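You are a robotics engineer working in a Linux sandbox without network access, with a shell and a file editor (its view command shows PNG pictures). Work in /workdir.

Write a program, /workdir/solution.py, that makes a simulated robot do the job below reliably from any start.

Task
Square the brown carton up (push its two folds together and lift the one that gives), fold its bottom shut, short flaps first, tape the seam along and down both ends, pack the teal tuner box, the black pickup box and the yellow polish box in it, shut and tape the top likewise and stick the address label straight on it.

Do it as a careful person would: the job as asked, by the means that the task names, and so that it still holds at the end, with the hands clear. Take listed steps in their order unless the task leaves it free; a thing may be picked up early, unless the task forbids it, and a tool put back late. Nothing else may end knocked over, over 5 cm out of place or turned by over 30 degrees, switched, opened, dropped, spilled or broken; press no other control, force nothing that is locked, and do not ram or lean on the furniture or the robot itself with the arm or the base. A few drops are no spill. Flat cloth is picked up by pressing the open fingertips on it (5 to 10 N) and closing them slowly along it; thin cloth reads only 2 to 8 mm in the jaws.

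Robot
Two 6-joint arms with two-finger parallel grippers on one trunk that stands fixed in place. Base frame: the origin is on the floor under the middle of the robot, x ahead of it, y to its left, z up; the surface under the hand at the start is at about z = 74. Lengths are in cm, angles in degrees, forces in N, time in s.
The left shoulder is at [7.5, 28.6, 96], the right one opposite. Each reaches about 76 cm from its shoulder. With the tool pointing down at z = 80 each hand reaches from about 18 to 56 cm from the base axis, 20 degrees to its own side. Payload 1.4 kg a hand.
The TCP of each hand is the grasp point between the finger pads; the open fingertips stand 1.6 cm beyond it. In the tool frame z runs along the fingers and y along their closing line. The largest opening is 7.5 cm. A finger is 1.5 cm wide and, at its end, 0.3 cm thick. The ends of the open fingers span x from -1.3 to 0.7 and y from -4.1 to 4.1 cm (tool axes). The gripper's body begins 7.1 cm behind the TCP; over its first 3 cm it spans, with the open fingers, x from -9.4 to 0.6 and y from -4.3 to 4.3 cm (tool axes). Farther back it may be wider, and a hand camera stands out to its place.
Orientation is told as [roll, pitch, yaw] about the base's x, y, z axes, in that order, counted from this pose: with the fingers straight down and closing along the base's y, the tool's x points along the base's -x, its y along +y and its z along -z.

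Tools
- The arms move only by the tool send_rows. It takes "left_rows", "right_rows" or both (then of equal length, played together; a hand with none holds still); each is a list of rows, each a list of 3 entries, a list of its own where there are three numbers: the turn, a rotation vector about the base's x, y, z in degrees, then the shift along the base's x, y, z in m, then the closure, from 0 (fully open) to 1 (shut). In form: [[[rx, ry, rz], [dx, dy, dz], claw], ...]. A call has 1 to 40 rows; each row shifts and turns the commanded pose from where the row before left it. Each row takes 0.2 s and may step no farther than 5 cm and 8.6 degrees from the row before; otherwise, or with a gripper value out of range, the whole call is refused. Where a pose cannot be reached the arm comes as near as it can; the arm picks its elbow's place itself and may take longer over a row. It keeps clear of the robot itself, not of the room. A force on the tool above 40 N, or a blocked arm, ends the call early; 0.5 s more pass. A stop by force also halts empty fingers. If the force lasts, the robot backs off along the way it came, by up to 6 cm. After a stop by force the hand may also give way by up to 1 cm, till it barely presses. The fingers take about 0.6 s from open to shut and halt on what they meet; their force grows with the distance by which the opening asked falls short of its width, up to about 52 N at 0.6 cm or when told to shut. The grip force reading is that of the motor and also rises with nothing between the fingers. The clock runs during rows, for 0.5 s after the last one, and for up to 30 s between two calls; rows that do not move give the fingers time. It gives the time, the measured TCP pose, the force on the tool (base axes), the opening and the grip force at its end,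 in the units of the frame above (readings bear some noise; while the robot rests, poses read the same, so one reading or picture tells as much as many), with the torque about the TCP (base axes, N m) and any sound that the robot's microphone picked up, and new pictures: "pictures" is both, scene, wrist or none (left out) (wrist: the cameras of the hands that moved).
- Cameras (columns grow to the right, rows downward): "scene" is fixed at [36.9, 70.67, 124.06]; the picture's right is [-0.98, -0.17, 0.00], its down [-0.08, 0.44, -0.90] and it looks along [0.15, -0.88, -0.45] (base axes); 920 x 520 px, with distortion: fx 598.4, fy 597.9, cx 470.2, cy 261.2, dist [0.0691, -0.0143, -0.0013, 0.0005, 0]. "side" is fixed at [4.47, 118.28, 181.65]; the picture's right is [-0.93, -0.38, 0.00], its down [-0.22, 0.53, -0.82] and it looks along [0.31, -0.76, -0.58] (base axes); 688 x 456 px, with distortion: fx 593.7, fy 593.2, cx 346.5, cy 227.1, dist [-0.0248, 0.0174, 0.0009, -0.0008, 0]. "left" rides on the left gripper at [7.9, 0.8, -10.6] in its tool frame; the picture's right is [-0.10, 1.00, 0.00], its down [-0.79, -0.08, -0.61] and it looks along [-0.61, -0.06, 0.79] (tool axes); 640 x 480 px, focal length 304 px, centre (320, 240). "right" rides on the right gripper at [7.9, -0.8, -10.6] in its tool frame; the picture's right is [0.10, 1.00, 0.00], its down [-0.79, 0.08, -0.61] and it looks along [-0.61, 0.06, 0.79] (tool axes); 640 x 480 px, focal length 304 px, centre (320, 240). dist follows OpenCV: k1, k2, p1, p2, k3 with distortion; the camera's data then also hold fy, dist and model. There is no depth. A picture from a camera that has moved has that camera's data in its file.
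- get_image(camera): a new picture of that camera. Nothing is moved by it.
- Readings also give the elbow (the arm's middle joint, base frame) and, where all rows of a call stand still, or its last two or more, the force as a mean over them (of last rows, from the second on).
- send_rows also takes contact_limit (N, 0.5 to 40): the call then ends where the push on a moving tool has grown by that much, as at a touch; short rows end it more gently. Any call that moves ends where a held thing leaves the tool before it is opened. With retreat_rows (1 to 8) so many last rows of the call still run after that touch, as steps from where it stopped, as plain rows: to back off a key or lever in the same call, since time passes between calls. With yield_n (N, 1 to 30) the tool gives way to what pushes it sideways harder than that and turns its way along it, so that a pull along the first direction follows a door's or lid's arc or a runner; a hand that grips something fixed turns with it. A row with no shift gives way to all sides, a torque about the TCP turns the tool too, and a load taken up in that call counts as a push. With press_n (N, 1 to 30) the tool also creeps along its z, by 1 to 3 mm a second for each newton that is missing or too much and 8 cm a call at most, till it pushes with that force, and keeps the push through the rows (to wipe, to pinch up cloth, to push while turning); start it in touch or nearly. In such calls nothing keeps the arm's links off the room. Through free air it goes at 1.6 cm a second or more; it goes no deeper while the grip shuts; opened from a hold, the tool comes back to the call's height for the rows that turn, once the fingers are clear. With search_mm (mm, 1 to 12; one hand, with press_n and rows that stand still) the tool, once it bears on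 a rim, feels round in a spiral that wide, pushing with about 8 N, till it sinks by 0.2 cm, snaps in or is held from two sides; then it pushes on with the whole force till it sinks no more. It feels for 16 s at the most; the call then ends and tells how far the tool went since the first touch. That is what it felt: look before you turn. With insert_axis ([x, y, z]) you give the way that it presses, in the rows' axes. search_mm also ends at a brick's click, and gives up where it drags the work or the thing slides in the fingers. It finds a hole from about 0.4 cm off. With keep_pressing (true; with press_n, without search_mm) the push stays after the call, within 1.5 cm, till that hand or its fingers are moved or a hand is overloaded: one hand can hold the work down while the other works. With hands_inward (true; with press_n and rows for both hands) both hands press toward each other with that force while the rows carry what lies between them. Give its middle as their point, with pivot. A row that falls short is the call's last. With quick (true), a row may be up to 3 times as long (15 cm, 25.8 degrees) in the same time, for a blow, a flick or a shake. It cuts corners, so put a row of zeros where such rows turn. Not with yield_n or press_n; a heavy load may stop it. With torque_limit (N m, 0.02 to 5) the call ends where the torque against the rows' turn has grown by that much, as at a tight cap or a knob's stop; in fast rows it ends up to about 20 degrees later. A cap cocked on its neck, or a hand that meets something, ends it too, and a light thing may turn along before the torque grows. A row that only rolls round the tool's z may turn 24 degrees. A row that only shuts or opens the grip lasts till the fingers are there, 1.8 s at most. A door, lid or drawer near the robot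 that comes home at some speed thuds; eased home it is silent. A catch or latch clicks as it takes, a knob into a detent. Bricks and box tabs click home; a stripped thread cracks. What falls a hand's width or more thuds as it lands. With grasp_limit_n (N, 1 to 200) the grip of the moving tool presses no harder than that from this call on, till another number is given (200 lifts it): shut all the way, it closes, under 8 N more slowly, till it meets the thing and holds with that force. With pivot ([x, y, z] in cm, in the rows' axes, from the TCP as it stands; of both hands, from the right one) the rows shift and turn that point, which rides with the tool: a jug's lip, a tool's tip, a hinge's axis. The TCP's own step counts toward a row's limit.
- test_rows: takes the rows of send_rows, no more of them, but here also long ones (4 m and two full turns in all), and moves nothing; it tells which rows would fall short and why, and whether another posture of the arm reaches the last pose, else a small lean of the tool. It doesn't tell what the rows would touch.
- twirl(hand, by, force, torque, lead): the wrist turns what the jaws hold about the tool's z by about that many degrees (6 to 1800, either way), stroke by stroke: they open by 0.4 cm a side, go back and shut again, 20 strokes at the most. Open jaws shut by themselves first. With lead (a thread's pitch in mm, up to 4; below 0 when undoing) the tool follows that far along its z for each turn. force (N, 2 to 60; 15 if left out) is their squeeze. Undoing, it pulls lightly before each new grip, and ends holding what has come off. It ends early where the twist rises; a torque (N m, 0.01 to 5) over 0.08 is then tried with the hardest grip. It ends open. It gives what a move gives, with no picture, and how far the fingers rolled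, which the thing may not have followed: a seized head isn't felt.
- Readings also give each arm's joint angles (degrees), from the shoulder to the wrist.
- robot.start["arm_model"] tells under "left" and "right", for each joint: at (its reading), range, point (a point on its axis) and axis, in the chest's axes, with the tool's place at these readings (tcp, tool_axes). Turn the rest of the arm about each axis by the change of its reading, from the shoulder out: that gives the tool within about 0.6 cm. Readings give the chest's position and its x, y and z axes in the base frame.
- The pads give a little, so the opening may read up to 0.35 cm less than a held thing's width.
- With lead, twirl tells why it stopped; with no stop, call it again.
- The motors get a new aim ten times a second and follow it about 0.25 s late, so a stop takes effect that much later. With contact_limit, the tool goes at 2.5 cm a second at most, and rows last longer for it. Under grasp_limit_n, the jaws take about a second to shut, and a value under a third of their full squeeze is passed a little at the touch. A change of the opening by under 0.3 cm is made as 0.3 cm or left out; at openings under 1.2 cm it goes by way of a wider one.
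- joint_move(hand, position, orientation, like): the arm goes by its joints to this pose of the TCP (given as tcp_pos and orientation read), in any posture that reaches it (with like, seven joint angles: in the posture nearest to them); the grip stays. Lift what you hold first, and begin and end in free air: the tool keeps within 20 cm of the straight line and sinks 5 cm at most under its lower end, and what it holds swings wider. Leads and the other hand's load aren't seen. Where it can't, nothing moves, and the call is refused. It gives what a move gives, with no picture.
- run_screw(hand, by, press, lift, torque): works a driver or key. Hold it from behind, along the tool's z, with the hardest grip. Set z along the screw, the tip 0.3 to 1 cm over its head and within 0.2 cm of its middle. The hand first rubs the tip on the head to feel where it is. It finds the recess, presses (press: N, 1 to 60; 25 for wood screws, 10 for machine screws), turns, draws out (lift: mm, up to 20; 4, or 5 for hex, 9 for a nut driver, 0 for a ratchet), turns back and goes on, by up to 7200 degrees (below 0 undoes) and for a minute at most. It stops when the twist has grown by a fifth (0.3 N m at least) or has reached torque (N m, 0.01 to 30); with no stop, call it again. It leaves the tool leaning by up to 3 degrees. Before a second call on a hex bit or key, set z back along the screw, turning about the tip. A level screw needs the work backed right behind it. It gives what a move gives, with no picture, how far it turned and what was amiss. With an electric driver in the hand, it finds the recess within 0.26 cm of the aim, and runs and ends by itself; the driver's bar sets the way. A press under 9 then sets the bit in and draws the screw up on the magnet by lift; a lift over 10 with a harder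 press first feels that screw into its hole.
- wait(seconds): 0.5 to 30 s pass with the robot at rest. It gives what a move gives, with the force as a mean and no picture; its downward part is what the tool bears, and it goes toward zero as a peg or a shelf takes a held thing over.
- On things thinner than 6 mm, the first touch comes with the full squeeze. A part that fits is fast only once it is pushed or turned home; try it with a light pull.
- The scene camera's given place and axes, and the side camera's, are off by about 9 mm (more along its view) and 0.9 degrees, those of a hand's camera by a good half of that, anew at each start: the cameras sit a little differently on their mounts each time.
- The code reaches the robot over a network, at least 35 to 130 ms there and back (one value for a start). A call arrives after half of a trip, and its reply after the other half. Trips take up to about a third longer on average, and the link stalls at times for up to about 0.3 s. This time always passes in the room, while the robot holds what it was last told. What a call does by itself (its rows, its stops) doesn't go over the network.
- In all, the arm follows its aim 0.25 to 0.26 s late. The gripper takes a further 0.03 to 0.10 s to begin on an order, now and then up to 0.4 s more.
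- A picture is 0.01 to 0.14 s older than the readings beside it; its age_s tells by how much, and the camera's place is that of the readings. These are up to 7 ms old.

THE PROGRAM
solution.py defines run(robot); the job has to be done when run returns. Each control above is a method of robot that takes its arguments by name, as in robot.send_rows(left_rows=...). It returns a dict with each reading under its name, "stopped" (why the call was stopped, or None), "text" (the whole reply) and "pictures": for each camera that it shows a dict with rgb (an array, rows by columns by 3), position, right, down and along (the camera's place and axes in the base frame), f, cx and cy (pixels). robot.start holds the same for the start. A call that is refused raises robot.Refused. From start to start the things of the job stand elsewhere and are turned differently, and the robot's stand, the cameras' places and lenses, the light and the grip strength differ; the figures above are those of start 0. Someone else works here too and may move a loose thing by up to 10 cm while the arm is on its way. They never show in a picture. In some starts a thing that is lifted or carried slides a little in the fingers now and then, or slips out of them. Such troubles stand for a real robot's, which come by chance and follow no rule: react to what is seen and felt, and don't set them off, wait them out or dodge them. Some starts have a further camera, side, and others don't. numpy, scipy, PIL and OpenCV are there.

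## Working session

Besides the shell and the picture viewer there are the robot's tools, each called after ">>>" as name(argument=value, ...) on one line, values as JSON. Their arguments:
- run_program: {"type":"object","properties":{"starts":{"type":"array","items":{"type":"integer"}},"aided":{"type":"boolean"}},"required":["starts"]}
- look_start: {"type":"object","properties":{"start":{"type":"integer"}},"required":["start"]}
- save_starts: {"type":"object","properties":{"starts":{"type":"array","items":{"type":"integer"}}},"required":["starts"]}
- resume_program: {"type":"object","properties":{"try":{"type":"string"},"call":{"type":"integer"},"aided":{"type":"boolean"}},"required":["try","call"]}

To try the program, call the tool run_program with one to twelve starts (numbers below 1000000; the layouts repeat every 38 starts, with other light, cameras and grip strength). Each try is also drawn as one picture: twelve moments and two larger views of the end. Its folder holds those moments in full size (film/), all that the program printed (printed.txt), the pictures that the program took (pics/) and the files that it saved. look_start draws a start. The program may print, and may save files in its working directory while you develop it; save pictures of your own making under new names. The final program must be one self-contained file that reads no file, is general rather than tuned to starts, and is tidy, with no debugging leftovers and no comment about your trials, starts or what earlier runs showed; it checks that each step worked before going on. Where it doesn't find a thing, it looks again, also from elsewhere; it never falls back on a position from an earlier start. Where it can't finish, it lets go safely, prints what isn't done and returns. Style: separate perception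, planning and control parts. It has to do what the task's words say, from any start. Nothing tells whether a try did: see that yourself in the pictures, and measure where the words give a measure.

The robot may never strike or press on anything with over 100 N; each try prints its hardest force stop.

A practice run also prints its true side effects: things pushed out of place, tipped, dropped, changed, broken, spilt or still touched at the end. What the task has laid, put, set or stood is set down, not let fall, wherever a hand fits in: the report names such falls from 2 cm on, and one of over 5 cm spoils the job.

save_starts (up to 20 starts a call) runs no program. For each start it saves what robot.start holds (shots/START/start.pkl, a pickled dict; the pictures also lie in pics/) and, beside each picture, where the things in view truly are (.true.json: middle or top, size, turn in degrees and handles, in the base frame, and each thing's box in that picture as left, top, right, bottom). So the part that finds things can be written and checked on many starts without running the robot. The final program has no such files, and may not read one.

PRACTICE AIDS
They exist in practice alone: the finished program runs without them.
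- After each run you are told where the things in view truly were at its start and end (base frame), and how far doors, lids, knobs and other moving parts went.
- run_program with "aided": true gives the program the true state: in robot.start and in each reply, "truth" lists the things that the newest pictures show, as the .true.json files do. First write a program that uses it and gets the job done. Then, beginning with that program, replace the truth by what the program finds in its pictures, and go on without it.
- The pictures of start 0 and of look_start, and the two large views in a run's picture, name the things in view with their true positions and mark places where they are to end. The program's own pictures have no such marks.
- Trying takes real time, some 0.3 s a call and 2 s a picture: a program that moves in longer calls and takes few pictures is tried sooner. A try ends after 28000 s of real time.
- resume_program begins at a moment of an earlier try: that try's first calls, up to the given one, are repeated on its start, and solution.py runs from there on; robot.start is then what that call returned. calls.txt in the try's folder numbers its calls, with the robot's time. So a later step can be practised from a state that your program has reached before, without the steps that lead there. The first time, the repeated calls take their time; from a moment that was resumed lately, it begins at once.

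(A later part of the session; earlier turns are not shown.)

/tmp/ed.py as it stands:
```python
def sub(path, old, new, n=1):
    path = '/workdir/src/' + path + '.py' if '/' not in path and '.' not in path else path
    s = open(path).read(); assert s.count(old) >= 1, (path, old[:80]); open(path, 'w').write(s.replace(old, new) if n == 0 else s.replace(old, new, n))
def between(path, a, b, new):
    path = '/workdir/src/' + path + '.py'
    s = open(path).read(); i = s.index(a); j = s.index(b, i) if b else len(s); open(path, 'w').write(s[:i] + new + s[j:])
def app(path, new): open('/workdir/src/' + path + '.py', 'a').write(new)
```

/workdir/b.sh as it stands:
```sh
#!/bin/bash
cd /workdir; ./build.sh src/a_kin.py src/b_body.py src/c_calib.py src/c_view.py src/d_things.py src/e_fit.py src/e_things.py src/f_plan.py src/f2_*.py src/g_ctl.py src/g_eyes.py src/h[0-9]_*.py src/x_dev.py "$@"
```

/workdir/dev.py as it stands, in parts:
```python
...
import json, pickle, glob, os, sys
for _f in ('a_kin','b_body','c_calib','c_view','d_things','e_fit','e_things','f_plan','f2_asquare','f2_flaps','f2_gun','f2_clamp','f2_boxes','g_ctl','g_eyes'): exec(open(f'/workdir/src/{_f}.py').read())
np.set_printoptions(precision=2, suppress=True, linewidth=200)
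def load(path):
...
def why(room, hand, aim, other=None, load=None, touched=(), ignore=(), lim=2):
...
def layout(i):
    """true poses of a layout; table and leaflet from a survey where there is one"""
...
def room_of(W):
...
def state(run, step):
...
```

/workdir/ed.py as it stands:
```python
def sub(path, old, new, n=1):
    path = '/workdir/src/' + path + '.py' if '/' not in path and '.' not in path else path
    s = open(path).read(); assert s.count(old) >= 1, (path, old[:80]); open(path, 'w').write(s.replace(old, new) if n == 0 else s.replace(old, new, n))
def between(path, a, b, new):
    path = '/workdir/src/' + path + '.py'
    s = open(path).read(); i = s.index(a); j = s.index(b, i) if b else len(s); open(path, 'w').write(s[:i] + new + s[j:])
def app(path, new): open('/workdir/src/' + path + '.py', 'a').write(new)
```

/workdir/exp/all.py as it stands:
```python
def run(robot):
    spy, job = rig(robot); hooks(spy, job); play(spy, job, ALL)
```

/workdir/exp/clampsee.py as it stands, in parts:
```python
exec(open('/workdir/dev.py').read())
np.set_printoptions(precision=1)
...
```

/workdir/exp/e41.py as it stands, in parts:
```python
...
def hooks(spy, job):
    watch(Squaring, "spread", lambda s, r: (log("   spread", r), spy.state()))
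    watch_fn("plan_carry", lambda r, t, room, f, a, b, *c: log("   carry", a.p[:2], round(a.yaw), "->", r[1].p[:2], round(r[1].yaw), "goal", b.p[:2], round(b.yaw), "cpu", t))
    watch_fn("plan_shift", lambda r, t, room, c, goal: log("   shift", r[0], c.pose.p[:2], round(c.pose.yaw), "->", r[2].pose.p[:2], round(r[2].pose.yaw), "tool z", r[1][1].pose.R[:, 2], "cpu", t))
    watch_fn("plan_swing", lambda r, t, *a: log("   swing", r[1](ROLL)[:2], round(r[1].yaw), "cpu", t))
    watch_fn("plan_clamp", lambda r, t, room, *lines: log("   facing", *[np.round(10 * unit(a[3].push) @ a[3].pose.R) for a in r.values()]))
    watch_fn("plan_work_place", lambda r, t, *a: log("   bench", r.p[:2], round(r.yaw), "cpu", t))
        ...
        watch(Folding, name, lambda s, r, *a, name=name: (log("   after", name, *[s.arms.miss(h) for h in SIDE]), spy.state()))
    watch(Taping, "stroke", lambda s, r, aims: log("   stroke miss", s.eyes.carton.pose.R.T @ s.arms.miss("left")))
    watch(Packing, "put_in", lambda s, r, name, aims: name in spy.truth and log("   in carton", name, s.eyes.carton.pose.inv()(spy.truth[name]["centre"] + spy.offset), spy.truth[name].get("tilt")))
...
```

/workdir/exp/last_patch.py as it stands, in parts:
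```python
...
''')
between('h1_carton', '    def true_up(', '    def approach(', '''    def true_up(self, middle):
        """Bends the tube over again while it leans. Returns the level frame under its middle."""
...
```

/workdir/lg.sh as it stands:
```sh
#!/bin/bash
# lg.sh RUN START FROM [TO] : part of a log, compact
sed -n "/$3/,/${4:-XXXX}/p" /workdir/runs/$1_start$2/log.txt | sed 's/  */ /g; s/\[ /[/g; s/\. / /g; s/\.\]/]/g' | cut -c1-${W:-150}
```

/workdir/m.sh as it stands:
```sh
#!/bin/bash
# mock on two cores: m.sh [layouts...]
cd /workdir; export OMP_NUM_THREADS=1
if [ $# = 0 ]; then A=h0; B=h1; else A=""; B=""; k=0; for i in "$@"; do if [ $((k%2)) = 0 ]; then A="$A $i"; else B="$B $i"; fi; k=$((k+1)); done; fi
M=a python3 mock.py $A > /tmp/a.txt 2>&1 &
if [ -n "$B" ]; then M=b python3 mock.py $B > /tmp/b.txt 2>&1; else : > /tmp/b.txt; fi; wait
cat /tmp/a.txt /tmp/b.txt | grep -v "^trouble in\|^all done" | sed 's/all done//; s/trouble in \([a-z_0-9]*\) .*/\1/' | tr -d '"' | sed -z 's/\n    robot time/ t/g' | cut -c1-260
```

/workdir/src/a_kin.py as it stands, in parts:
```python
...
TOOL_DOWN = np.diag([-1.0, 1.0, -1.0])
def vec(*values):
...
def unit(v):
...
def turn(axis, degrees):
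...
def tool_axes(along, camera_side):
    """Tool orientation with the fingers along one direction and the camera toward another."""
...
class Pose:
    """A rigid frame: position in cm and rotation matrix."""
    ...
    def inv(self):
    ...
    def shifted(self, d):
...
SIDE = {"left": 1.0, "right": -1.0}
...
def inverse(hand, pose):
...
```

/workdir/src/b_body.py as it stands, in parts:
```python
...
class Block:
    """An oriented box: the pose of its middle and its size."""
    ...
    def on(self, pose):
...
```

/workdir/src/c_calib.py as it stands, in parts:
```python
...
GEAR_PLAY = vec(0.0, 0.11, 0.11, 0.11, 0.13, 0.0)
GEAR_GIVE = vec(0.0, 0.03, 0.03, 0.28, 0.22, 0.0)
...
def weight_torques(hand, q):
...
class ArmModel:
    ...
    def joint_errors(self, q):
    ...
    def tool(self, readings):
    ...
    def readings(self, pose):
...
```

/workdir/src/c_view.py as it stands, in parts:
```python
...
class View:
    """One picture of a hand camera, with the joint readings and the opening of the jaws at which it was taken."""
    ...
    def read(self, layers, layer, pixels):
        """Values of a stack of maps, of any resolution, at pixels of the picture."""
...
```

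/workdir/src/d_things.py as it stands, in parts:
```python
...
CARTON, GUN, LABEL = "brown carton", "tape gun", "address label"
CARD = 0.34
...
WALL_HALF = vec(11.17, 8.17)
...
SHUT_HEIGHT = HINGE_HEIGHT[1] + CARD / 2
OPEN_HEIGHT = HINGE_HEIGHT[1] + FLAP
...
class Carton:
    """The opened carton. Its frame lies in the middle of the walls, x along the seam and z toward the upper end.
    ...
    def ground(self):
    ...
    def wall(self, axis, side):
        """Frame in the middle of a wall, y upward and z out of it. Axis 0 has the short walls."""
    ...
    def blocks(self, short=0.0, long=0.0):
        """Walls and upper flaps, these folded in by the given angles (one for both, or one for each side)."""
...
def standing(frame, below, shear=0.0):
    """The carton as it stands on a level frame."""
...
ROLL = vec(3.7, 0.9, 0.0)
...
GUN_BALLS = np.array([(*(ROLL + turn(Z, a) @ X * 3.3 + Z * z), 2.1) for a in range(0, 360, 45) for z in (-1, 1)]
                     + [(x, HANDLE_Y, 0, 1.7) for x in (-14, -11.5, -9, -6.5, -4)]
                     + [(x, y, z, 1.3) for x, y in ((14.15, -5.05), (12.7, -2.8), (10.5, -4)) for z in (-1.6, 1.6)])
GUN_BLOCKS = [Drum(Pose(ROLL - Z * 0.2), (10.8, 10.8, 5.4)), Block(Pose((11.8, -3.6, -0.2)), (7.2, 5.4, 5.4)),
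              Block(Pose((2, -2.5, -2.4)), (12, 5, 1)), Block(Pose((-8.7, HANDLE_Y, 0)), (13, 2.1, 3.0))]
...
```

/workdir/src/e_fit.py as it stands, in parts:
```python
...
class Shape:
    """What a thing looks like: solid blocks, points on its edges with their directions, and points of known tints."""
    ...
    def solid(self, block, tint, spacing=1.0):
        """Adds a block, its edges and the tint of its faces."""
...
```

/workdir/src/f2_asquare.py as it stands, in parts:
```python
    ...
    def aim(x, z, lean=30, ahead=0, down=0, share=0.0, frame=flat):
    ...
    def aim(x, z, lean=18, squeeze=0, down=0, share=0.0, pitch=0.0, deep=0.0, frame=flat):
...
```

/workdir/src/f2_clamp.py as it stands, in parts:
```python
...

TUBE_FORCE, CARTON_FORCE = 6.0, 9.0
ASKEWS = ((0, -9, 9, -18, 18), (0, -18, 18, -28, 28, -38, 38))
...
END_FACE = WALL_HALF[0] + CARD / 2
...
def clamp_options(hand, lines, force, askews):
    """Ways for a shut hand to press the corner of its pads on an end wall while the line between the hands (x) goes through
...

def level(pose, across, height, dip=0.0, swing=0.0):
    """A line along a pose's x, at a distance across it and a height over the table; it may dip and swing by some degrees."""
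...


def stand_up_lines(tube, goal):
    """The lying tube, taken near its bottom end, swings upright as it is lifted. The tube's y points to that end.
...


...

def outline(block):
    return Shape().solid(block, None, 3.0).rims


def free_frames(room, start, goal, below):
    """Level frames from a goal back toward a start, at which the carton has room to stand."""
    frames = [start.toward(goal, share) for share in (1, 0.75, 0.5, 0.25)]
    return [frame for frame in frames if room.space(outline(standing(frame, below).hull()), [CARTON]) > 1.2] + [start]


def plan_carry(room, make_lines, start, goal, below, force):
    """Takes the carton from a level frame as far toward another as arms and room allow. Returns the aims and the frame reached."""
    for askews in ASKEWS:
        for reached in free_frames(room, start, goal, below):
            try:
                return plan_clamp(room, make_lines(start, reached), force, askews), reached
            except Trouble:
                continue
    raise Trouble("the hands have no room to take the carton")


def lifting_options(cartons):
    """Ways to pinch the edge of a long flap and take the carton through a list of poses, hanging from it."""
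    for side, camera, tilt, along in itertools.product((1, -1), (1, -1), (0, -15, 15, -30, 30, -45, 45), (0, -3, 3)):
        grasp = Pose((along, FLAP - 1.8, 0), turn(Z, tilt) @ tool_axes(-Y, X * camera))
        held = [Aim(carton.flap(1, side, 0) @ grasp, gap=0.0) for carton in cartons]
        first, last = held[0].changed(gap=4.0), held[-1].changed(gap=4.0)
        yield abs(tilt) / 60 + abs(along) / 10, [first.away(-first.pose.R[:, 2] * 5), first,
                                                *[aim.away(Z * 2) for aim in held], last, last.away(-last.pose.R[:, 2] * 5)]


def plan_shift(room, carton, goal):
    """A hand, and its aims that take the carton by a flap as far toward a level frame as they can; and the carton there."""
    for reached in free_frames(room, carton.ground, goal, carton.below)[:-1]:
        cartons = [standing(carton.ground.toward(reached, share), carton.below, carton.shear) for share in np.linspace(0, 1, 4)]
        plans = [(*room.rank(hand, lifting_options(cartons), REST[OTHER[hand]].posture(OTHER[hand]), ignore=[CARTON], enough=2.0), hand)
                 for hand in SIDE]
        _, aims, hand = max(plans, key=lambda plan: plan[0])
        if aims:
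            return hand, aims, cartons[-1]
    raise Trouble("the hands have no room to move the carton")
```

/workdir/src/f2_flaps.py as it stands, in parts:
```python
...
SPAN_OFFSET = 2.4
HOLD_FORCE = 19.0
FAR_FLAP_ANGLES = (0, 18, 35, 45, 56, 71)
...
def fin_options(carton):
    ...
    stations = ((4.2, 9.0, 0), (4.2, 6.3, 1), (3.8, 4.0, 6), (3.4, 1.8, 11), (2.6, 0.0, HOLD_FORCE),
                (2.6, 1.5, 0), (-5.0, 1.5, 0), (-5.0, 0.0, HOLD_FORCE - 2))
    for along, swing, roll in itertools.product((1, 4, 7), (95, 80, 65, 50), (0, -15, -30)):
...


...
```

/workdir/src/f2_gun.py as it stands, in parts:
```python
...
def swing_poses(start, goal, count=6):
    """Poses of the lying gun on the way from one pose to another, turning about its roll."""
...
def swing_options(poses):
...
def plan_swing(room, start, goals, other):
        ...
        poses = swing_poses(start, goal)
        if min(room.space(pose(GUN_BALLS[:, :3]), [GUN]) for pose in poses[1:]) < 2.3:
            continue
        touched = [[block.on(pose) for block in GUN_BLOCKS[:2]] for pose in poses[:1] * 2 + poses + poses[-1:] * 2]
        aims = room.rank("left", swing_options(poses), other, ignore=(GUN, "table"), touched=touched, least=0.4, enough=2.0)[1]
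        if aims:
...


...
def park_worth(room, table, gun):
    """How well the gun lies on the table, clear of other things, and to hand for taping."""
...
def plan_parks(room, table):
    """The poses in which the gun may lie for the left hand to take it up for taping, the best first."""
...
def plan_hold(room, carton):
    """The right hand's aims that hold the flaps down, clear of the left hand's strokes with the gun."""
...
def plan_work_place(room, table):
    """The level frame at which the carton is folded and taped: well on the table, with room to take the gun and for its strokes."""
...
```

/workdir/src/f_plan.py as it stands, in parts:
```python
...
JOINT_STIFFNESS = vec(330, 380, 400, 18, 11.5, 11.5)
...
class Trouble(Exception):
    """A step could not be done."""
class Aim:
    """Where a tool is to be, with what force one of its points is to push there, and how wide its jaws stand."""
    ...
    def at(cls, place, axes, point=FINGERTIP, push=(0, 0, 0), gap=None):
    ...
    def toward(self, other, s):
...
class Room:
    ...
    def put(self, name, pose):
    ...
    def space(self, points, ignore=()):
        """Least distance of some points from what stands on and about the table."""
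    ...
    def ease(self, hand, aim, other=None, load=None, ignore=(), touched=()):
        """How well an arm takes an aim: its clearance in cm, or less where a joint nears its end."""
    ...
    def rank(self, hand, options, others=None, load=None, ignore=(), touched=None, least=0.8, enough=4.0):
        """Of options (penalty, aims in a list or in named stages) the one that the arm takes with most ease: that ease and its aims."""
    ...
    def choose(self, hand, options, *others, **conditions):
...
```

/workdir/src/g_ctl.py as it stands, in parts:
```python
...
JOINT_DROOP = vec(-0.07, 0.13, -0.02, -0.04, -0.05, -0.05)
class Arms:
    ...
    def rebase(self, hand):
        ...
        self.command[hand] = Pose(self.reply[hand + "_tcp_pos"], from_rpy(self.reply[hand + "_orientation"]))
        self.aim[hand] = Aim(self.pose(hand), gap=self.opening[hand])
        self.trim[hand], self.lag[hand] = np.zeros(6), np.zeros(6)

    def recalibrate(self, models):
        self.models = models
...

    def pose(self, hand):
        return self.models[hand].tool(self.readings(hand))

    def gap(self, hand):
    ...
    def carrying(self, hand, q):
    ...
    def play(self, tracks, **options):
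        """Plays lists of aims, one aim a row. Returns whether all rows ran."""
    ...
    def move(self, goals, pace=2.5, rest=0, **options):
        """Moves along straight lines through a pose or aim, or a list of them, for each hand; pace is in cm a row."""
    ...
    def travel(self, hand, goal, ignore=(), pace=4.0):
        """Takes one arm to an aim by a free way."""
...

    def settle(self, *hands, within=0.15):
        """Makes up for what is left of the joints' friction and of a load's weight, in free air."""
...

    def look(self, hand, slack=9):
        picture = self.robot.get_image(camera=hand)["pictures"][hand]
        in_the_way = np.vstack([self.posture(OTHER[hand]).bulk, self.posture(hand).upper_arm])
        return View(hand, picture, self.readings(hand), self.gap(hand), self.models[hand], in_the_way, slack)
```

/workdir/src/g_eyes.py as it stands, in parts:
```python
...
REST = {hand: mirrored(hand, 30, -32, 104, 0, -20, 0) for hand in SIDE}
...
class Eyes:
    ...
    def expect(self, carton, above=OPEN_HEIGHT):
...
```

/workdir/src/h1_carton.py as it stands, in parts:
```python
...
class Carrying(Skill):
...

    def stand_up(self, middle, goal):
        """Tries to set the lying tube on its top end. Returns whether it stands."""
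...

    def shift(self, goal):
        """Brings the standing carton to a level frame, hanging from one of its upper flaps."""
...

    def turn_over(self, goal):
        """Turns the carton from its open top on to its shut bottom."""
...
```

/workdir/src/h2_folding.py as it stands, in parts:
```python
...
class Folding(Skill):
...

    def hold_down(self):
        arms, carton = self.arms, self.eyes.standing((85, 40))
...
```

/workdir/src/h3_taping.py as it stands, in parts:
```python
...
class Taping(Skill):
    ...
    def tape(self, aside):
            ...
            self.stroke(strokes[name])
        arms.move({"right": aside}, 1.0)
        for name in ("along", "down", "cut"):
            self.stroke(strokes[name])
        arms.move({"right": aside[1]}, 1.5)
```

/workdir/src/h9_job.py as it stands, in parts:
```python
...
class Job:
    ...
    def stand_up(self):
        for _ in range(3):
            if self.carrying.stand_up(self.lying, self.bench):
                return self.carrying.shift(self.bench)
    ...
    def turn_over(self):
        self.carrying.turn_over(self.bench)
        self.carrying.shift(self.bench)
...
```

```bash
cd /workdir && cat > /tmp/t.py <<'EOF'
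exec(open('/workdir/dev.py').read())
import time
def best(room, hand, lines, askews):
    touched = [[Block(line, (2 * END_FACE, 30, 30))] for line in lines[:1] * 3 + lines + lines[-1:] * 2]
    e, aims = room.rank(hand, clamp_options(hand, lines, 9, askews), ignore=[CARTON], touched=touched, least=-1, enough=2.0)
    if aims is None: return None
    w = [why(room, hand, a, None, None, t, [CARTON], 0.5) for a, t in zip(aims, touched)]
    w = [{k: v for k, v in x.items() if k != 't0'} for x in w]
    return float(round(e, 1)), np.round(10 * unit(aims[3].push) @ aims[3].pose.R).astype(int).tolist(), [x for x in w if x][:1]
for lay, b in ((14, (43.5, -1, 38)), (8, (43.5, -4, 36)), (28, (38.5, 2, 43)), (34, (38.5, 5, 43)), (21, (38.5, 2, 43))):
    room = room_of(layout(lay)); room.put(GUN, Pose((36, 28, 76.9), turn(Z, 39)) @ Pose(-ROLL)); bench = Pose((*b[:2], 74), turn(Z, b[2]))
    for sign, off in itertools.product((1, -1), (0, 7)):
            lines = [level(bench, sign * a, h) for a, h in ((2, 9.1), (0.5, 11.5), (-1.5, 13.2), (-2.5, 14), (-2.5, 15.5), (10-off, 15.5), (7.5-off, 13.7), (3.6-off, 12.8), (0.4-off, 11.2), (-2-off, 9.3))]
            print(lay, sign, off, *[best(room, h, lines, (0, -25, 25, -38, 38, -50, 50)) for h in SIDE])
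EOF
time OMP_NUM_THREADS=1 python3 /tmp/t.py
```

```text
14 1 0 (2.0, [4, 7, 6], []) (0.2, [5, -5, 7], [{'teal t0': (0.2, 284)}])
14 1 7 (1.0, [5, 7, 6], []) (1.1, [4, 6, 7], [])
14 -1 0 (1.5, [5, 7, 6], []) (1.4, [4, 6, 7], [])
14 -1 7 (1.1, [6, 5, 6], []) (1.2, [4, -7, 6], [])
8 1 0 (2.0, [4, 7, 6], []) None
8 1 7 (0.1, [6, 6, 5], []) (1.8, [4, 7, 6], [])
8 -1 0 (1.2, [5, 7, 6], []) (1.8, [4, 7, 6], [])
8 -1 7 (1.5, [5, 7, 6], []) (-0.9, [4, -7, 6], [])
28 1 0 (1.8, [6, 5, 6], []) None
28 1 7 (-0.7, [5, -7, 6], [{'surrou2': (-0.1, 317)}]) None
28 -1 0 (1.1, [5, 7, 6], []) None
28 -1 7 (1.7, [6, 5, 6], []) None
34 1 0 (1.7, [5, 7, 6], []) None
34 1 7 (-0.1, [5, -7, 6], [{'surrou2': (0.2, 317)}]) None
34 -1 0 (1.6, [5, 7, 6], []) None
34 -1 7 (1.6, [5, 7, 6], []) None
21 1 0 (1.5, [6, -5, 6], []) None
21 1 7 (-0.1, [5, -7, 6], [{'surrou2': (-0.3, 181)}]) None
21 -1 0 (1.6, [5, 7, 6], []) None
21 -1 7 (2.0, [4, 7, 6], []) None
real	0m48.613s
user	0m48.487s
sys	0m0.072s
```

```bash
cd /workdir && cat > /tmp/p.py <<'EOF'
from ed import *
between('f2_clamp', 'TUBE_FORCE', 'def level', '''TUBE_FORCE, CARTON_FORCE, SLEW_FORCE = 6.0, 8.0, 4.0
SKEW = 2.0
END_FACE = WALL_HALF[0] + CARD / 2
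FACING_THE_ROBOT = 88


def clamp_stations(lines, force):
    """A clamp's stations: the line between the hands (its x), how far they stay off the walls, their force, and the share of the way."""
    return ([(lines[0], out, 0, 0) for out in (2.2, 0.6, -0.1)]
            + [(line, 0, force, share) for line, share in zip(lines, np.linspace(0, 1, len(lines)))]
            + [(lines[-1], out, 0, 1) for out in (0, 2.2)])


def clamp_options(hand, stations):
    """Ways for a shut hand to press the corner of its pads, which do not slip, on an end wall. It may roll about the line."""
    inward = -SIDE[hand] * X
    choices = itertools.product((38, 46, 30, 22), (0, -9, 9, -18, 18, -27, 27), range(-90, 91, 15), (0, -25, 25, -50, 50))
    for cost, lean, askew, side, roll in sorted((abs(c[0] - 38) / 40 + (c[1] / 22) ** 2 + abs(c[3]) / 150, *c) for c in choices):
        axes = turn(Y, -SIDE[hand] * lean) @ tool_axes(inward, Z) @ turn(X, askew)
        corner = vec(0.7, 0.25 * np.sign(askew), 1.6)
        yield cost, [Aim.at(line(-inward * (END_FACE + out)), line.R @ turn(X, side + share * roll) @ axes, corner, line.R @ inward * force, 0.0)
                     for line, out, force, share in stations]


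def slew_options(hand, stations):
    """Ways for a shut hand to reach down to the top of an end wall and shove it."""
    inward = -SIDE[hand] * X
    for lean, side, twist in itertools.product((25, 38), range(-45, 46, 15), range(0, 360, 30)):
        axes = turn(X, side) @ turn(Y, SIDE[hand] * lean) @ turn(Z, twist) @ TOOL_DOWN
        corner = vec(-0.3 + np.sign(inward @ axes[:, 0]), 0.25 * np.sign(inward @ axes[:, 1]), 1.6)
        yield abs(side) / 100, [Aim.at(line(-inward * (END_FACE + out)), line.R @ axes, corner, line.R @ inward * force, 0.0)
                                for line, out, force, _ in stations]


def plan_clamp(room, ways, force, options=clamp_options, size=(30, 30), middle=0.0):
    """Of some ways (lines, and the carton at their end) the first that both hands can take: their aims, and that carton."""
    for lines, carton in ways:
        stations = clamp_stations(lines, force)
        touched = [[Block(line.shifted(Z * middle), (2 * END_FACE, *size))] for line, *_ in stations]
        try:
            return {hand: room.choose(hand, options(hand, stations), ignore=[CARTON], touched=touched, least=0.5, enough=2.0) for hand in SIDE}, carton
        except Trouble:
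            continue
    raise Trouble("the hands have no room to take the carton")


''')
between('f2_clamp', 'def stand_up_lines', 'def lifting_options', '''def outline(block):
    return Shape().solid(block, None, 3.0).rims


def free_places(room, start, goal, below, shear=0.0):
    """The standing carton at those frames from a goal back to a start where it has room."""
    cartons = [standing(start.toward(goal, share), below, shear) for share in (1, 0.75, 0.5, 0.25, 0)]
    return [carton for carton in cartons[:-1] if room.space(outline(carton.hull()), [CARTON]) > 1.2] + cartons[-1:]


def plan_standing_up(room, middle, place):
    """The lying tube, taken near its bottom end, swings upright as it is lifted.
    The line is skewed so that the push works against the creases, which want to fold the tube flat."""
    tube = middle @ Pose(R=turn(Z, 180))
    rising = [level(tube, 4.2, height, SKEW * math.cos(swung), SKEW * math.sin(swung))
              for height, swung in ((8, 0), (13, 0.4), (17, 0.8), (19.8, 1.3))]

    def way(carton):
        over = level(carton.pose, 0.3, 19.6, 0, SKEW)
        return rising + [rising[-1].toward(over, 0.5), over, over.shifted(-Z * 2.9)], carton

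    goal = Pose(place, turn(Z, np.clip(tube.yaw, 62, FACING_THE_ROBOT)))
    return plan_clamp(room, map(way, free_places(room, tube, goal, OPEN_HEIGHT)), TUBE_FORCE)


def plan_slew(room, carton, place):
    """The carton, its upper end shut, is shoved round on the table till its long wall faces the robot."""
    def way(there):
        return [level(carton.pose.toward(there.pose, share), 0, OPEN_HEIGHT + SHUT_HEIGHT - 2.2) for share in np.linspace(0, 1, 5)], there

    places = free_places(room, carton.ground, Pose(place, turn(Z, FACING_THE_ROBOT)), OPEN_HEIGHT)
    return plan_clamp(room, map(way, places), SLEW_FORCE, slew_options, (2 * WALL_HALF[1], 20), -7.8)


ROLLING = ((2, 9.1, 0), (0.5, 11.5, 25), (-1.5, 13.2, 50), (-2.5, 14, 80), (-2.5, 15.5, 120))
LANDING = ((10, 15.5, 145), (7.5, 13.7, 145), (3.6, 12.8, 158), (0.4, 11.2, 170), (-2, 9.3, 180))


def plan_turning_over(room, carton):
    """The carton, taken low and to one side, rolls over as it is lifted, and is let down about the edge of its bottom."""
    ways = []
    for side, short in itertools.product((1, -1), (4, 8, 0)):
        stations = ROLLING + tuple((across - short, height, roll) for across, height, roll in LANDING)
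        lines = [level(carton.pose, side * across, height) for across, height, _ in stations]
        hull = carton.hull(SHUT_HEIGHT).on(lines[0].inv())
        swept = np.vstack([outline(hull.on(line @ Pose(R=turn(X, side * station[2])))) for line, station in zip(lines, stations)])
        ways.append((min(room.space(swept, [CARTON]), 3.0), lines, standing(carton.ground @ Pose(-Y * side * short), SHUT_HEIGHT)))
    return plan_clamp(room, [way[1:] for way in sorted(ways, key=lambda way: -way[0]) if way[0] > -0.5], CARTON_FORCE)


''')
sub('f2_clamp', '''    for reached in free_frames(room, carton.ground, goal, carton.below)[:-1]:
        cartons = [standing(carton.ground.toward(reached, share), carton.below, carton.shear) for share in np.linspace(0, 1, 4)]''',
'''    for there in free_places(room, carton.ground, goal, carton.below)[:-1]:
        cartons = [Carton(carton.pose.toward(there.pose, share), carton.shear, carton.below) for share in np.linspace(0, 1, 4)]''')
between('h1_carton', '    def stand_up(self, middle, goal):', '    def shift', '''    def stand_up(self, middle, place):
        """Tries to set the lying tube on its top end. Returns whether it stands."""
        aims, carton = plan_standing_up(self.room, middle, place)
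        if not self.clamp(aims):
            return False
        self.eyes.expect(carton)
        self.eyes.standing()
        return True

''')
between('h1_carton', '    def turn_over(self, goal):', None, '''    def turn_over(self, place):
        """Turns the carton from its open top on to its shut bottom."""
        eyes = self.eyes
        for _ in range(5):
            slew = eyes.carton.pose.yaw < FACING_THE_ROBOT - 15
            aims, carton = plan_slew(self.room, eyes.carton, place) if slew else plan_turning_over(self.room, eyes.carton)
            if self.clamp(aims):
                eyes.expect(carton)
            if eyes.carton.below < OPEN_HEIGHT:
                return eyes.standing()
            eyes.standing(SHUT, shears=[0])
        raise Trouble("the hands do not get hold of it")
''')
sub('h9_job', 'self.carrying.stand_up(self.lying, self.bench)', 'self.carrying.stand_up(self.lying, self.bench.p)')
sub('h9_job', 'self.carrying.turn_over(self.bench)', 'self.carrying.turn_over(self.bench.p)')
s = open('/workdir/exp/e41.py').read().split('\n')
s = [l for l in s if '"plan_carry"' not in l and '"plan_clamp"' not in l]
s.insert(3, '''    watch_fn("plan_clamp", lambda r, t, *a: log("   clamp", *[np.round(10 * unit(a[3].push) @ a[3].pose.R) for a in r[0].values()], "->", r[1].pose.p[:2], round(r[1].pose.yaw), "cpu", t))''')
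open('/workdir/exp/e41.py', 'w').write('\n'.join(s))
EOF
python3 /tmp/p.py; rm /tmp/mock[ab]/log*.txt; ./b.sh exp/e41.py exp/all.py && time WHY= ./m.sh 1 8 14 21 28 29 34 23 && grep "clamp\|shift" /tmp/mock[ab]/log*.txt | sed 's/.*log//; s/.txt//; s/  */ /g; s/\. / /g'
```

```text
1  t 664 cpu 46 []
14  t 665 cpu 47 []
28  t 671 cpu 41 []
34  t 665 cpu 34 []
8  t 664 cpu 51 []
21 tape t 228 cpu 20 [!! TROUBLE there is no room to turn the tape gun ['tape:2322', 'pick_up:2168', 'swing:2153', 'g:2413', 'plan_swing:1526']\n]
29  t 665 cpu 39 []
23  t 663 cpu 40 []
1: clamp [ 6 -4 7.] [ 7 -0 7.] -> [43.5 -1 ] 88 cpu 1.86
1: shift right [43.5 -1 ] 88 -> [43.5 -1 ] 38 tool z [ 0 0.5 -0.9] cpu 0.14
1: clamp [9 0 4.] [0 8 6.] -> [43.5 -1 ] 88 cpu 0.5
1: clamp [7 0 7.] [6 0 8.] -> [47.5 -1.1] 88 cpu 1.34
1: shift right [47.5 -1.1] 88 -> [43.5 -1 ] 38 tool z [ 0 0.3 -1 ] cpu 0.11
14: clamp [ 6 -0 8.] [5 3 8.] -> [43.5 -1 ] 65 cpu 1.19
14: shift right [43.5 -1 ] 65 -> [43.5 -1 ] 38 tool z [ 0.2 0.5 -0.9] cpu 0.14
14: clamp [9 0 4.] [0 8 6.] -> [43.5 -1 ] 88 cpu 0.5
14: clamp [6 0 8.] [6 0 8.] -> [47.5 -1.1] 88 cpu 1.87
14: shift right [47.5 -1.1] 88 -> [43.5 -1 ] 38 tool z [ 0 0.3 -1 ] cpu 0.16
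28: clamp [ 7 -0 7.] [ 6 -0 8.] -> [38.5 2 ] 87 cpu 2.14
28: shift right [38.5 2 ] 87 -> [38.5 2 ] 43 tool z [ 0 0.5 -0.9] cpu 0.1
28: clamp [9 0 4.] [0 8 6.] -> [38.5 2 ] 88 cpu 0.33
28: clamp [7 0 7.] [6 0 8.] -> [34.5 2.1] 88 cpu 1.24
28: shift left [34.5 2.1] 88 -> [38.5 2 ] 43 tool z [ 0 0 -1.] cpu 0.07
34: clamp [ 6 -0 8.] [ 6 -0 8.] -> [38.5 5 ] 88 cpu 0.87
34: shift right [38.5 5 ] 88 -> [38.5 5 ] 43 tool z [ 0 0.5 -0.9] cpu 0.11
34: clamp [9 0 4.] [0 8 6.] -> [38.5 5 ] 88 cpu 0.26
34: clamp [7 0 7.] [6 1 8.] -> [38.5 5 ] 88 cpu 1.1
34: shift left [38.5 5 ] 88 -> [38.5 5 ] 43 tool z [ 0 0 -1.] cpu 0.07
21: clamp [ 7 -2 7.] [6 0 8.] -> [38.5 2 ] 88 cpu 2.65
21: shift right [38.5 2 ] 88 -> [38.5 2 ] 43 tool z [ 0 0.5 -0.9] cpu 0.19
23: clamp [6 0 8.] [6 1 8.] -> [43.5 -1 ] 72 cpu 0.96
23: shift right [43.5 -1 ] 72 -> [43.5 -1 ] 38 tool z [ 0.2 0.5 -0.9] cpu 0.17
23: clamp [ 9 -0 4.] [0 8 6.] -> [43.5 -1 ] 88 cpu 0.27
23: clamp [6 0 8.] [6 0 8.] -> [47.5 -1.1] 88 cpu 1.05
23: shift right [47.5 -1.1] 88 -> [43.5 -1 ] 38 tool z [ 0 0.3 -1 ] cpu 0.09
29: clamp [ 5 -4 8.] [7 0 7.] -> [43.5 -1 ] 88 cpu 1.57
29: shift right [43.5 -1 ] 88 -> [43.5 -1 ] 38 tool z [ 0 0.5 -0.9] cpu 0.13
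29: clamp [9 0 4.] [0 8 6.] -> [43.5 -1 ] 88 cpu 0.37
29: clamp [7 0 7.] [6 0 8.] -> [47.5 -1.1] 88 cpu 1.31
29: shift right [47.5 -1.1] 88 -> [43.5 -1 ] 38 tool z [ 0 0.3 -1 ] cpu 0.09
8: clamp [7 0 7.] [6 0 8.] -> [43.5 -4 ] 72 cpu 1.73
8: shift right [43.5 -4 ] 72 -> [43.5 -4 ] 36 tool z [ 0.2 0.5 -0.9] cpu 0.12
8: clamp [9 0 4.] [4 7 6.] -> [43.5 -4 ] 88 cpu 0.49
8: clamp [7 0 7.] [6 0 8.] -> [47.5 -4.1] 88 cpu 1.84
8: shift right [47.5 -4.1] 88 -> [43.5 -4 ] 36 tool z [ 0 0.3 -1 ] cpu 0.13
real	2m49.281s
user	5m16.457s
sys	0m0.792s
```

```bash
cd /workdir && cat > /tmp/t.py <<'EOF'
exec(open('/workdir/dev.py').read())
for lay in (21, 28, 34):
    W = layout(lay); room = room_of(W); table = Block(Pose((W['table'][0] + 50, W['table'][1] + 100, 54)), (100, 200, 40))
    bench = plan_work_place(room, table); room.blocks[CARTON] = [standing(bench, OPEN_HEIGHT).hull(SHUT_HEIGHT)]
    print(lay, W[GUN].p, round(W[GUN].yaw), W['table'], bench.p)
    for goal in plan_parks(room, table)[:4]:
        poses = swing_poses(W[GUN], goal)
        touched = [[block.on(pose) for block in GUN_BLOCKS[:2]] for pose in poses[:1] * 2 + poses + poses[-1:] * 2]
        e, aims = room.rank("left", swing_options(poses), None, ignore=(GUN, "table"), touched=touched, least=-50, enough=2.0)
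        print('  ', goal(ROLL), round(goal.yaw), round(park_worth(room, table, goal), 1), round(min(room.space(pose(GUN_BALLS[:, :3]), [GUN]) for pose in poses[1:]), 1), round(e, 1), (poses[0].inv() @ aims[1].pose).p, aims[1].pose.R[:, 2],
              [round(room.ease('left', a, None, None, (GUN, 'table'), t), 1) for a, t in zip(aims, touched)], why(room, 'left', aims[1], None, None, touched[1], (GUN, 'table')))
EOF
time OMP_NUM_THREADS=1 python3 /tmp/t.py | sed 's/np.float64//g'
```

```text
21 [35.6 24.2 76.9] 0 [ 17.6 -54.2] [38.5  2.  74. ]
   [36.  26.  76.9] 32 0.7 4.0 0.2 [-7.5 -1.7 -0.5] [ 0.  0. -1.] [3.5, 1.1, 1.1, 1.1, 1.1, 0.7, 0.4, 0.2, 0.2, 3.5] {'brown 0': (1.5, 317), 't0': (0.6, 81)}
   [36.  28.  76.9] 25 -0.0 2.1 0.5 [-9.  -1.7 -0.5] [-0.17  0.   -0.98] [3.5, 0.5, 0.5, 0.5, 0.5, 0.5, 0.5, 0.5, 0.5, 3.6] {'brown 0': (1.3, 317), 't0': (0.1, 97)}
   [34.  28.  76.9] 25 -0.0 2.1 -0.5 [-9.  -1.7 -0.5] [-0.34  0.   -0.94] [2.5, -0.5, -0.5, -0.5, -0.5, -0.5, -0.5, -0.5, -0.5, 3.6] {'brown 0': (1.8, 317), 't0': (-0.8, 113)}
   [38.  28.  76.9] 25 -0.0 2.1 1.1 [-7.5 -1.7 -0.5] [ 0.  0. -1.] [3.5, 1.1, 1.1, 1.1, 1.1, 1.1, 1.1, 1.1, 1.1, 3.6] {'brown 0': (1.5, 317), 't0': (0.6, 81)}
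28 [35.9 26.1 76.9] 4 [ 17.6 -50. ] [38.5  2.  74. ]
   [36.  26.  76.9] 32 0.7 4.8 0.2 [-7.5 -1.7 -0.5] [ 0.  0. -1.] [3.5, 1.1, 1.1, 1.1, 1.1, 1.1, 0.7, 0.2, 0.2, 3.5] {'t0': (0.6, 81)}
   [36.  28.  76.9] 39 0.6 3.8 1.1 [-7.5 -1.7 -0.5] [ 0.  0. -1.] [3.5, 1.1, 1.1, 1.1, 1.1, 1.1, 1.1, 1.1, 1.1, 3.6] {'t0': (0.6, 81)}
   [34.  28.  76.9] 46 0.2 3.2 1.1 [-7.5 -1.7 -0.5] [ 0.  0. -1.] [3.5, 1.1, 1.1, 1.1, 1.1, 1.1, 1.1, 1.1, 1.1, 3.6] {'t0': (0.6, 81)}
   [36.  30.  76.9] 25 -0.1 2.0 0.5 [-9.  -1.7 -0.5] [-0.17 -0.01 -0.98] [3.6, 0.5, 0.5, 0.5, 0.5, 0.5, 0.5, 0.5, 0.5, 3.6] {'t0': (0.1, 97)}
34 [36.7 33.5 76.9] 0 [ 14.6 -44.6] [38.5  5.  74. ]
   [34.  32.  76.9] 46 1.2 5.3 1.1 [-7.5 -1.7 -0.5] [ 0.  0. -1.] [3.6, 1.1, 1.1, 1.1, 1.1, 1.1, 1.1, 1.1, 1.1, 3.6] {'t0': (0.6, 81)}
   [32.  32.  76.9] 53 0.8 5.3 1.1 [-7.5 -1.7 -0.5] [ 0.  0. -1.] [3.6, 1.1, 1.1, 1.1, 1.1, 1.1, 1.1, 1.1, 1.1, 3.6] {'t0': (0.6, 81)}
   [36.  30.  76.9] 39 -0.1 4.8 0.6 [-7.5 -1.7 -0.5] [ 0.  0. -1.] [3.6, 1.1, 1.1, 1.1, 1.1, 1.1, 1.1, 0.6, 0.6, 3.5] {'t0': (0.6, 81)}
   [36.  32.  76.9] 46 -0.2 5.2 1.1 [-7.5 -1.7 -0.5] [ 0.  0. -1.] [3.6, 1.1, 1.1, 1.1, 1.1, 1.1, 1.1, 1.1, 1.1, 3.6] {'t0': (0.6, 81)}
real	0m6.790s
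user	0m6.714s
sys	0m0.064s
```

```bash
cd /workdir && W=170 ./lg.sh 072 14 "after long_flaps" "== turn_over" | grep -v "agree [0-9\[]" | sed -n '1,75p'
```

```text
 after long_flaps [-0.1 0.2 -0.2] [-0 0.1 0.1]
 TRUE [40 2.7 87.1] 37.0 up 180 wall 89.7 B [86, 86, 41, 34] T [0, 0, 1, 1]
#152 t323 l [34.1 15.5 104.8] F1 g4.48 w 89.7 
#154 t326 r [30 -4.8 105.3] F4 g2.96 w 89.7 
 TRUE [40 2.7 87.1] 37.0 up 180 wall 89.7 B [86, 86, 41, 34] T [0, 0, 1, 1]
#156 t329 l [30.8 32.2 102.6] F2 g4.48 w 89.7 
#157 t336 r [37.7 7.1 102.4] F5 g0.0 w 89.7 
#158 t337 r [37.9 7.3 102.2] F7 g0.0 w 89.7 
#159 t340 r [39.6 5 91.8] F28 g0.0 w 89.6 
 after hold_down [-0 0.2 -0 ] [0.8 -1.1 -1.2]
 TRUE [41.1 1.3 87 ] 37.0 up 179 wall 89.6 B [90, 90, 90, 84] T [0, 0, -4, 15]
== tape from call 160 cpu 51
 swing [34 32] 53 cpu 0.05
#161 t343 l [38.3 31.7 80.8] F2 g6.0 w 89.6 
 note tape gun [47.3 33.3] -1 err [-0.1 -0.1] -0.5
 note tape gun [47.1 33.3] -1 err [-0.2 -0.1] -0.5
#163 t344 l [38.3 31.6 74.9] F1 g6.0 w 89.6 
#164 t345 l [38.4 31.8 74.8] F3 g6.0 w 89.6 
#165 t347 l [38.4 31.7 74.8] F4 g2.17 w 89.6 
#166 t350 l [28.9 20.6 74.8] F3 g2.17 w 89.6 
#167 t352 l [28.7 20.6 74.8] F2 g5.97 w 89.6 
#168 t353 l [28.7 20.5 80.8] F2 g5.97 w 89.6 
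 note tape gun [32.5 28.5] 53 err [-0.4 -0.3] 0.0
 note tape gun [32.8 28.6] 53 err [-0.1 -0.1] -0.5
#170 t360 l [30.2 22.6 80.8] F3 g5.97 w 89.6 
 note tape gun [32.7 28.5] 53 err [-0.2 -0.3] 0.4
 note tape gun [32.8 28.6] 53 err [-0.1 -0.1] -0.5
#172 t362 l [30.4 22.5 74.8] F2 g5.97 w 89.6 
#173 t363 l [30.4 22.5 74.9] F2 g2.17 w 89.6 
#174 t365 l [30.2 22.7 81.7] F6 g2.17 w 89.6 
#175 t373 l [26.4 -9.6 107.5] F2 g2.17 w 89.5 
#176 t375 l [28.4 -8.2 107.6] F6 g2.17 w 89.5 
#177 t376 l [28.4 -8.3 108 ] F2 g2.17 w 89.5 
#178 t376 l [28.4 -8.4 108.1] F2 g2.17 w 89.5 
#179 t377 l [28.5 -8.4 108.3] F5 g2.17 w 89.5 
#180 t378 l [29.6 -7.7 108.2] F8 g2.2 w 89.5 
 stroke miss [1.1 0 -0.1]
#181 t381 l [29.4 -7.5 112.1] F10 g2.2 w 89.5 
 stroke miss [1 0.2 -0 ]
#182 t386 l [34 -4.3 113.9] F4 g2.17 w 89.5 
 stroke miss [-0.8 0.1 -0.4]
#183 t390 r [43.8 -0.8 92 ] F18 g0.0 w 89.5 
#184 t395 l [46.9 5.1 113.1] F3 g2.17 w 89.5 
#185 t400 l [59.7 14.5 109.9] F6 g2.17 w 89.5 
 stroke miss [0.5 -0.3 -0.3]
#186 t406 l [62.3 16.6 102.6] F8 g2.17 w 89.5 
 stroke miss [-0.6 0.3 0.3]
#187 t411 l [61.9 16.3 105.5] F7 g2.17 w 92.3 
 stroke miss [1 -0.3 -0.1]
#188 t412 r [43.3 -0.2 94.8] F3 g0.0 w 91.9 
#189 t418 l [30 22.3 80.7] F4 g2.17 w 91.9 
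#190 t419 l [30 22.4 80.7] F7 g2.17 w 91.9 
#191 t422 l [29.9 22.6 74.9] F6 g2.17 w 91.9 
#192 t423 l [30.1 22.5 74.8] F2 g5.97 w 91.9 
#193 t424 l [30.1 22.6 80.9] F4 g5.97 w 91.9 
 note tape gun [32.5 28.5] 53 err [-0.1 -0.1] 1.0
 note tape gun [32.2 28.3] 53 err [-0.3 -0.2] 0.5
#195 t427 l [28.1 11.2 104.5] F4 g5.97 w 91.8 
#197 t429 r [33.9 -9.4 104.5] F3 g0.0 w 91.8 
 TRUE [39.5 2.5 87.1] 38.0 up 180 wall 91.8 B [89, 89, 53, 53] T [0, 0, 0, 3]
== turn_over from call 198 cpu 55
```

```bash
cd /workdir && sed -n 1,75p src/c_calib.py
```

```text
# ---------------------------------------------------------------- perception: the arms' own errors

CAMERA_MOUNT = {"left": Pose((7.95, 0.78, -10.65), from_rotvec((-28.45, -31.34, 91.8))),
                "right": Pose((7.95, -0.78, -10.65), from_rotvec((-30.6, -27.7, 81.12)))}
BASE_LEAN = -0.9
GEAR_PLAY = vec(0.0, 0.11, 0.11, 0.11, 0.13, 0.0)
GEAR_GIVE = vec(0.0, 0.03, 0.03, 0.28, 0.22, 0.0)


def joint_axes(hand, q):
    """A point on each joint's axis, the axes and the tool pose."""
    s = SIDE[hand]
    shoulder, elbow, wrist, centre, tool = arm_points(hand, q)
    heading = turn(Z, -s * q[0])
    swing = heading @ turn(Y, q[1] + q[2] + q[3])[:, 0]
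    points = np.array([arm_base(hand), shoulder, elbow, wrist, centre, centre])
    return points, np.array([-s * Z, heading[:, 1], heading[:, 1], heading[:, 1], -s * swing, -s * tool.R[:, 2]]), tool


def joint_torques(hand, q, force, at):
    """Torques in N m that a force on the tool puts on the joints."""
    points, axes, _ = joint_axes(hand, q)
    return (np.cross(at - points, force) * axes).sum(axis=1) / 100


def weight_torques(hand, q):
    points, axes, tool = joint_axes(hand, q)
    masses = ((2, 1.4, (points[1] + points[2]) / 2), (3, 1.0, (points[2] + points[3]) / 2), (3, 0.45, points[3]),
              (4, 0.4, points[4]), (6, 0.7, tool(-3.5, 0, -9)))
    torques = np.zeros(6)
    for joints, mass, at in masses:
        lever = at - points[:joints]
        torques[:joints] += 0.0981 * mass * (lever[:, 0] * axes[:joints, 1] - lever[:, 1] * axes[:joints, 0])
    return torques


class ArmModel:
    """Links an arm's readings to where its tool and camera truly are."""

    SPREAD = vec(0.5, 0.5, 0.5, 2.5, 1.8, 3.0, 0.35, 0.35, 0.5, 0.4, 0.4, 0.4, 0.3, 0.4, 0.4, 0.4, 0.4)
    USUAL_POSTURE = vec(25, 20, 100, 60, 90, 25)

    def __init__(self, hand, errors=None):
        """The errors are those of the six joints, the camera's place and turn, the base's lean and the tool's place."""
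        self.hand = hand
        self.errors = np.zeros(len(self.SPREAD)) if errors is None else np.array(errors, float)
        nominal, usual = CAMERA_MOUNT[hand], self.USUAL_POSTURE
        self.mount = Pose(nominal.p + self.errors[6:9], from_rotvec(self.errors[9:12]) @ nominal.R)
        self.lean = Pose(R=turn(Y, self.errors[13] + BASE_LEAN) @ turn(X, self.errors[12]))
        self.lean = self.lean.shifted(forward(hand, usual).p - self.tool(usual).p + self.errors[14:])

    def joint_errors(self, q):
        torques = weight_torques(self.hand, q)
        return self.errors[:6] + GEAR_PLAY * np.tanh(torques / 0.05) + GEAR_GIVE * torques

    def tool(self, readings):
        return self.lean @ forward(self.hand, readings + self.joint_errors(readings))

    def camera(self, readings):
        return self.tool(readings) @ self.mount

    def readings(self, pose):
        q = inverse(self.hand, self.lean.inv() @ pose)
        return q - self.joint_errors(q)


def match_features(views):
    """Corresponding points of all pairs of views: the views' numbers and the rays in the cameras' frames."""
    sift = cv2.SIFT_create(1500, contrastThreshold=0.012)
    rays, codes = [], []
    for view in views:
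        spots, code = sift.detectAndCompute(cv2.cvtColor(view.rgb, cv2.COLOR_RGB2GRAY), view.free)
        code = np.ones((0, 128), np.float32) if code is None else code
```

```bash
cd /workdir && cat > /tmp/p.py <<'EOF'
from ed import *
sub('f2_gun', 'for pose in poses[1:]) < 2.3', 'for pose in poses[1:]) < 2.0')
sub('f2_gun', 'touched=touched, least=0.4, enough=2.0)[1]', 'touched=touched, least=0.1, enough=2.0)[1]')
sub('f2_flaps', 'HOLD_FORCE = 19.0', 'HOLD_FORCE = 17.0')
sub('f2_flaps', '(-5.0, 0.0, HOLD_FORCE - 2)', '(-5.0, 0.0, HOLD_FORCE - 1)')
sub('c_calib', '''    def joint_errors(self, q):
        torques = weight_torques(self.hand, q)
        return self.errors[:6] + GEAR_PLAY * np.tanh(torques / 0.05) + GEAR_GIVE * torques
''', '''    def joint_errors(self, q):
        return self.errors[:6] + gear_errors(weight_torques(self.hand, q))
''')
sub('c_calib', 'class ArmModel:', '''def gear_errors(torques):
    return GEAR_PLAY * np.tanh(torques / 0.05) + GEAR_GIVE * torques


class ArmModel:''')
sub('g_ctl', '''    def pose(self, hand):
        return self.models[hand].tool(self.readings(hand))
''', '''    def angles(self, hand):
        """The readings, less what the gears give under the tool's load."""
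        q = self.readings(hand)
        if not (self.weight[hand][0] or hand in self.aim and self.aim[hand].push.any()):
            return q
        own = weight_torques(hand, q)
        borne = np.radians(inverse(hand, self.command[hand]) - q - self.lag[hand] + JOINT_DROOP) * JOINT_STIFFNESS
        return q + gear_errors(own - borne) - gear_errors(own)

    def pose(self, hand):
        return self.models[hand].tool(self.angles(hand))
''')
sub('g_ctl', '''        self.aim[hand] = Aim(self.pose(hand), gap=self.opening[hand])
        self.trim[hand], self.lag[hand] = np.zeros(6), np.zeros(6)
''', '''        self.trim[hand], self.lag[hand] = np.zeros(6), np.zeros(6)
        self.aim[hand] = Aim(self.pose(hand), gap=self.opening[hand])
''')
sub('g_ctl', 'return View(hand, picture, self.readings(hand),', 'return View(hand, picture, self.angles(hand),')
between('g_ctl', '    def settle(', '    def look(', '''    def stray(self, hand):
        """By how much a hand misses its aim, other than along its push."""
        miss, push = self.miss(hand), self.aim[hand].push
        return miss - push * (push @ miss) / max(push @ push, 1e-6)

    def settle(self, *hands, within=0.15):
        """Makes up for what is left of the joints' friction and of a load's weight."""
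        for _ in range(3):
            off = [hand for hand in hands if np.linalg.norm(self.stray(hand)) > within]
            if not off:
                return
            for hand in off:
                goal = self.aim[hand].pose.shifted(self.miss(hand) - self.stray(hand))
                self.trim[hand] = np.clip(self.trim[hand] + 0.7 * (inverse(hand, goal) - inverse(hand, self.pose(hand))), -4, 4)
            self.play({hand: [self.aim[hand]] for hand in off})

''')
between('h2_folding', '    def hold_down', None, '''    def hold_down(self, flaps=(85, 40)):
        arms, carton = self.arms, self.eyes.standing(flaps)
        arms.travel("left", REST["left"])
        aims = plan_hold(self.room, carton)
        arms.travel("right", aims[0])
        arms.settle("right")
        arms.move({"right": aims[1:5]}, 0.8)
        arms.settle("right", within=0.25)
        self.eyes.standing(SHUT, hands=["left"], shears=[0])
        return aims[5:]
''')
sub('h3_taping', '''        arms.move({"right": aside}, 1.0)
''', '''        arms.move({"right": aside}, 1.0)
        arms.settle("right", within=0.25)
''')
sub('/workdir/exp/e41.py', '''log("   stroke miss", s.eyes.carton.pose.R.T @ s.arms.miss("left")))''', '''(log("   stroke miss", s.eyes.carton.pose.R.T @ s.arms.miss("left"), "R", s.eyes.carton.pose.R.T @ s.arms.miss("right")), spy.state()))
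    def ends(s, r):
        K = s.eyes.carton.pose
        for hand, x, heading in (("right", -9, K.yaw + 20), ("left", 9, K.yaw - 130)):
            try: s.eyes.look_at(hand, K(x, 0, 3), 26, heading, 45)
            except Trouble as e: log("   no look", e)
    watch(Taping, "lay_down", ends)''')
EOF
python3 /tmp/p.py; rm /tmp/mock[ab]/log*.txt; ./b.sh exp/e41.py exp/all.py && time WHY= ./m.sh 21 2 3 6 && grep "no look" /tmp/mock[ab]/log*.txt
```

```text
21  t 689 cpu 58 []
3  t 673 cpu 39 []
2  t 669 cpu 55 []
6  t 668 cpu 45 []
real	1m41.859s
user	3m17.117s
sys	0m0.679s
```

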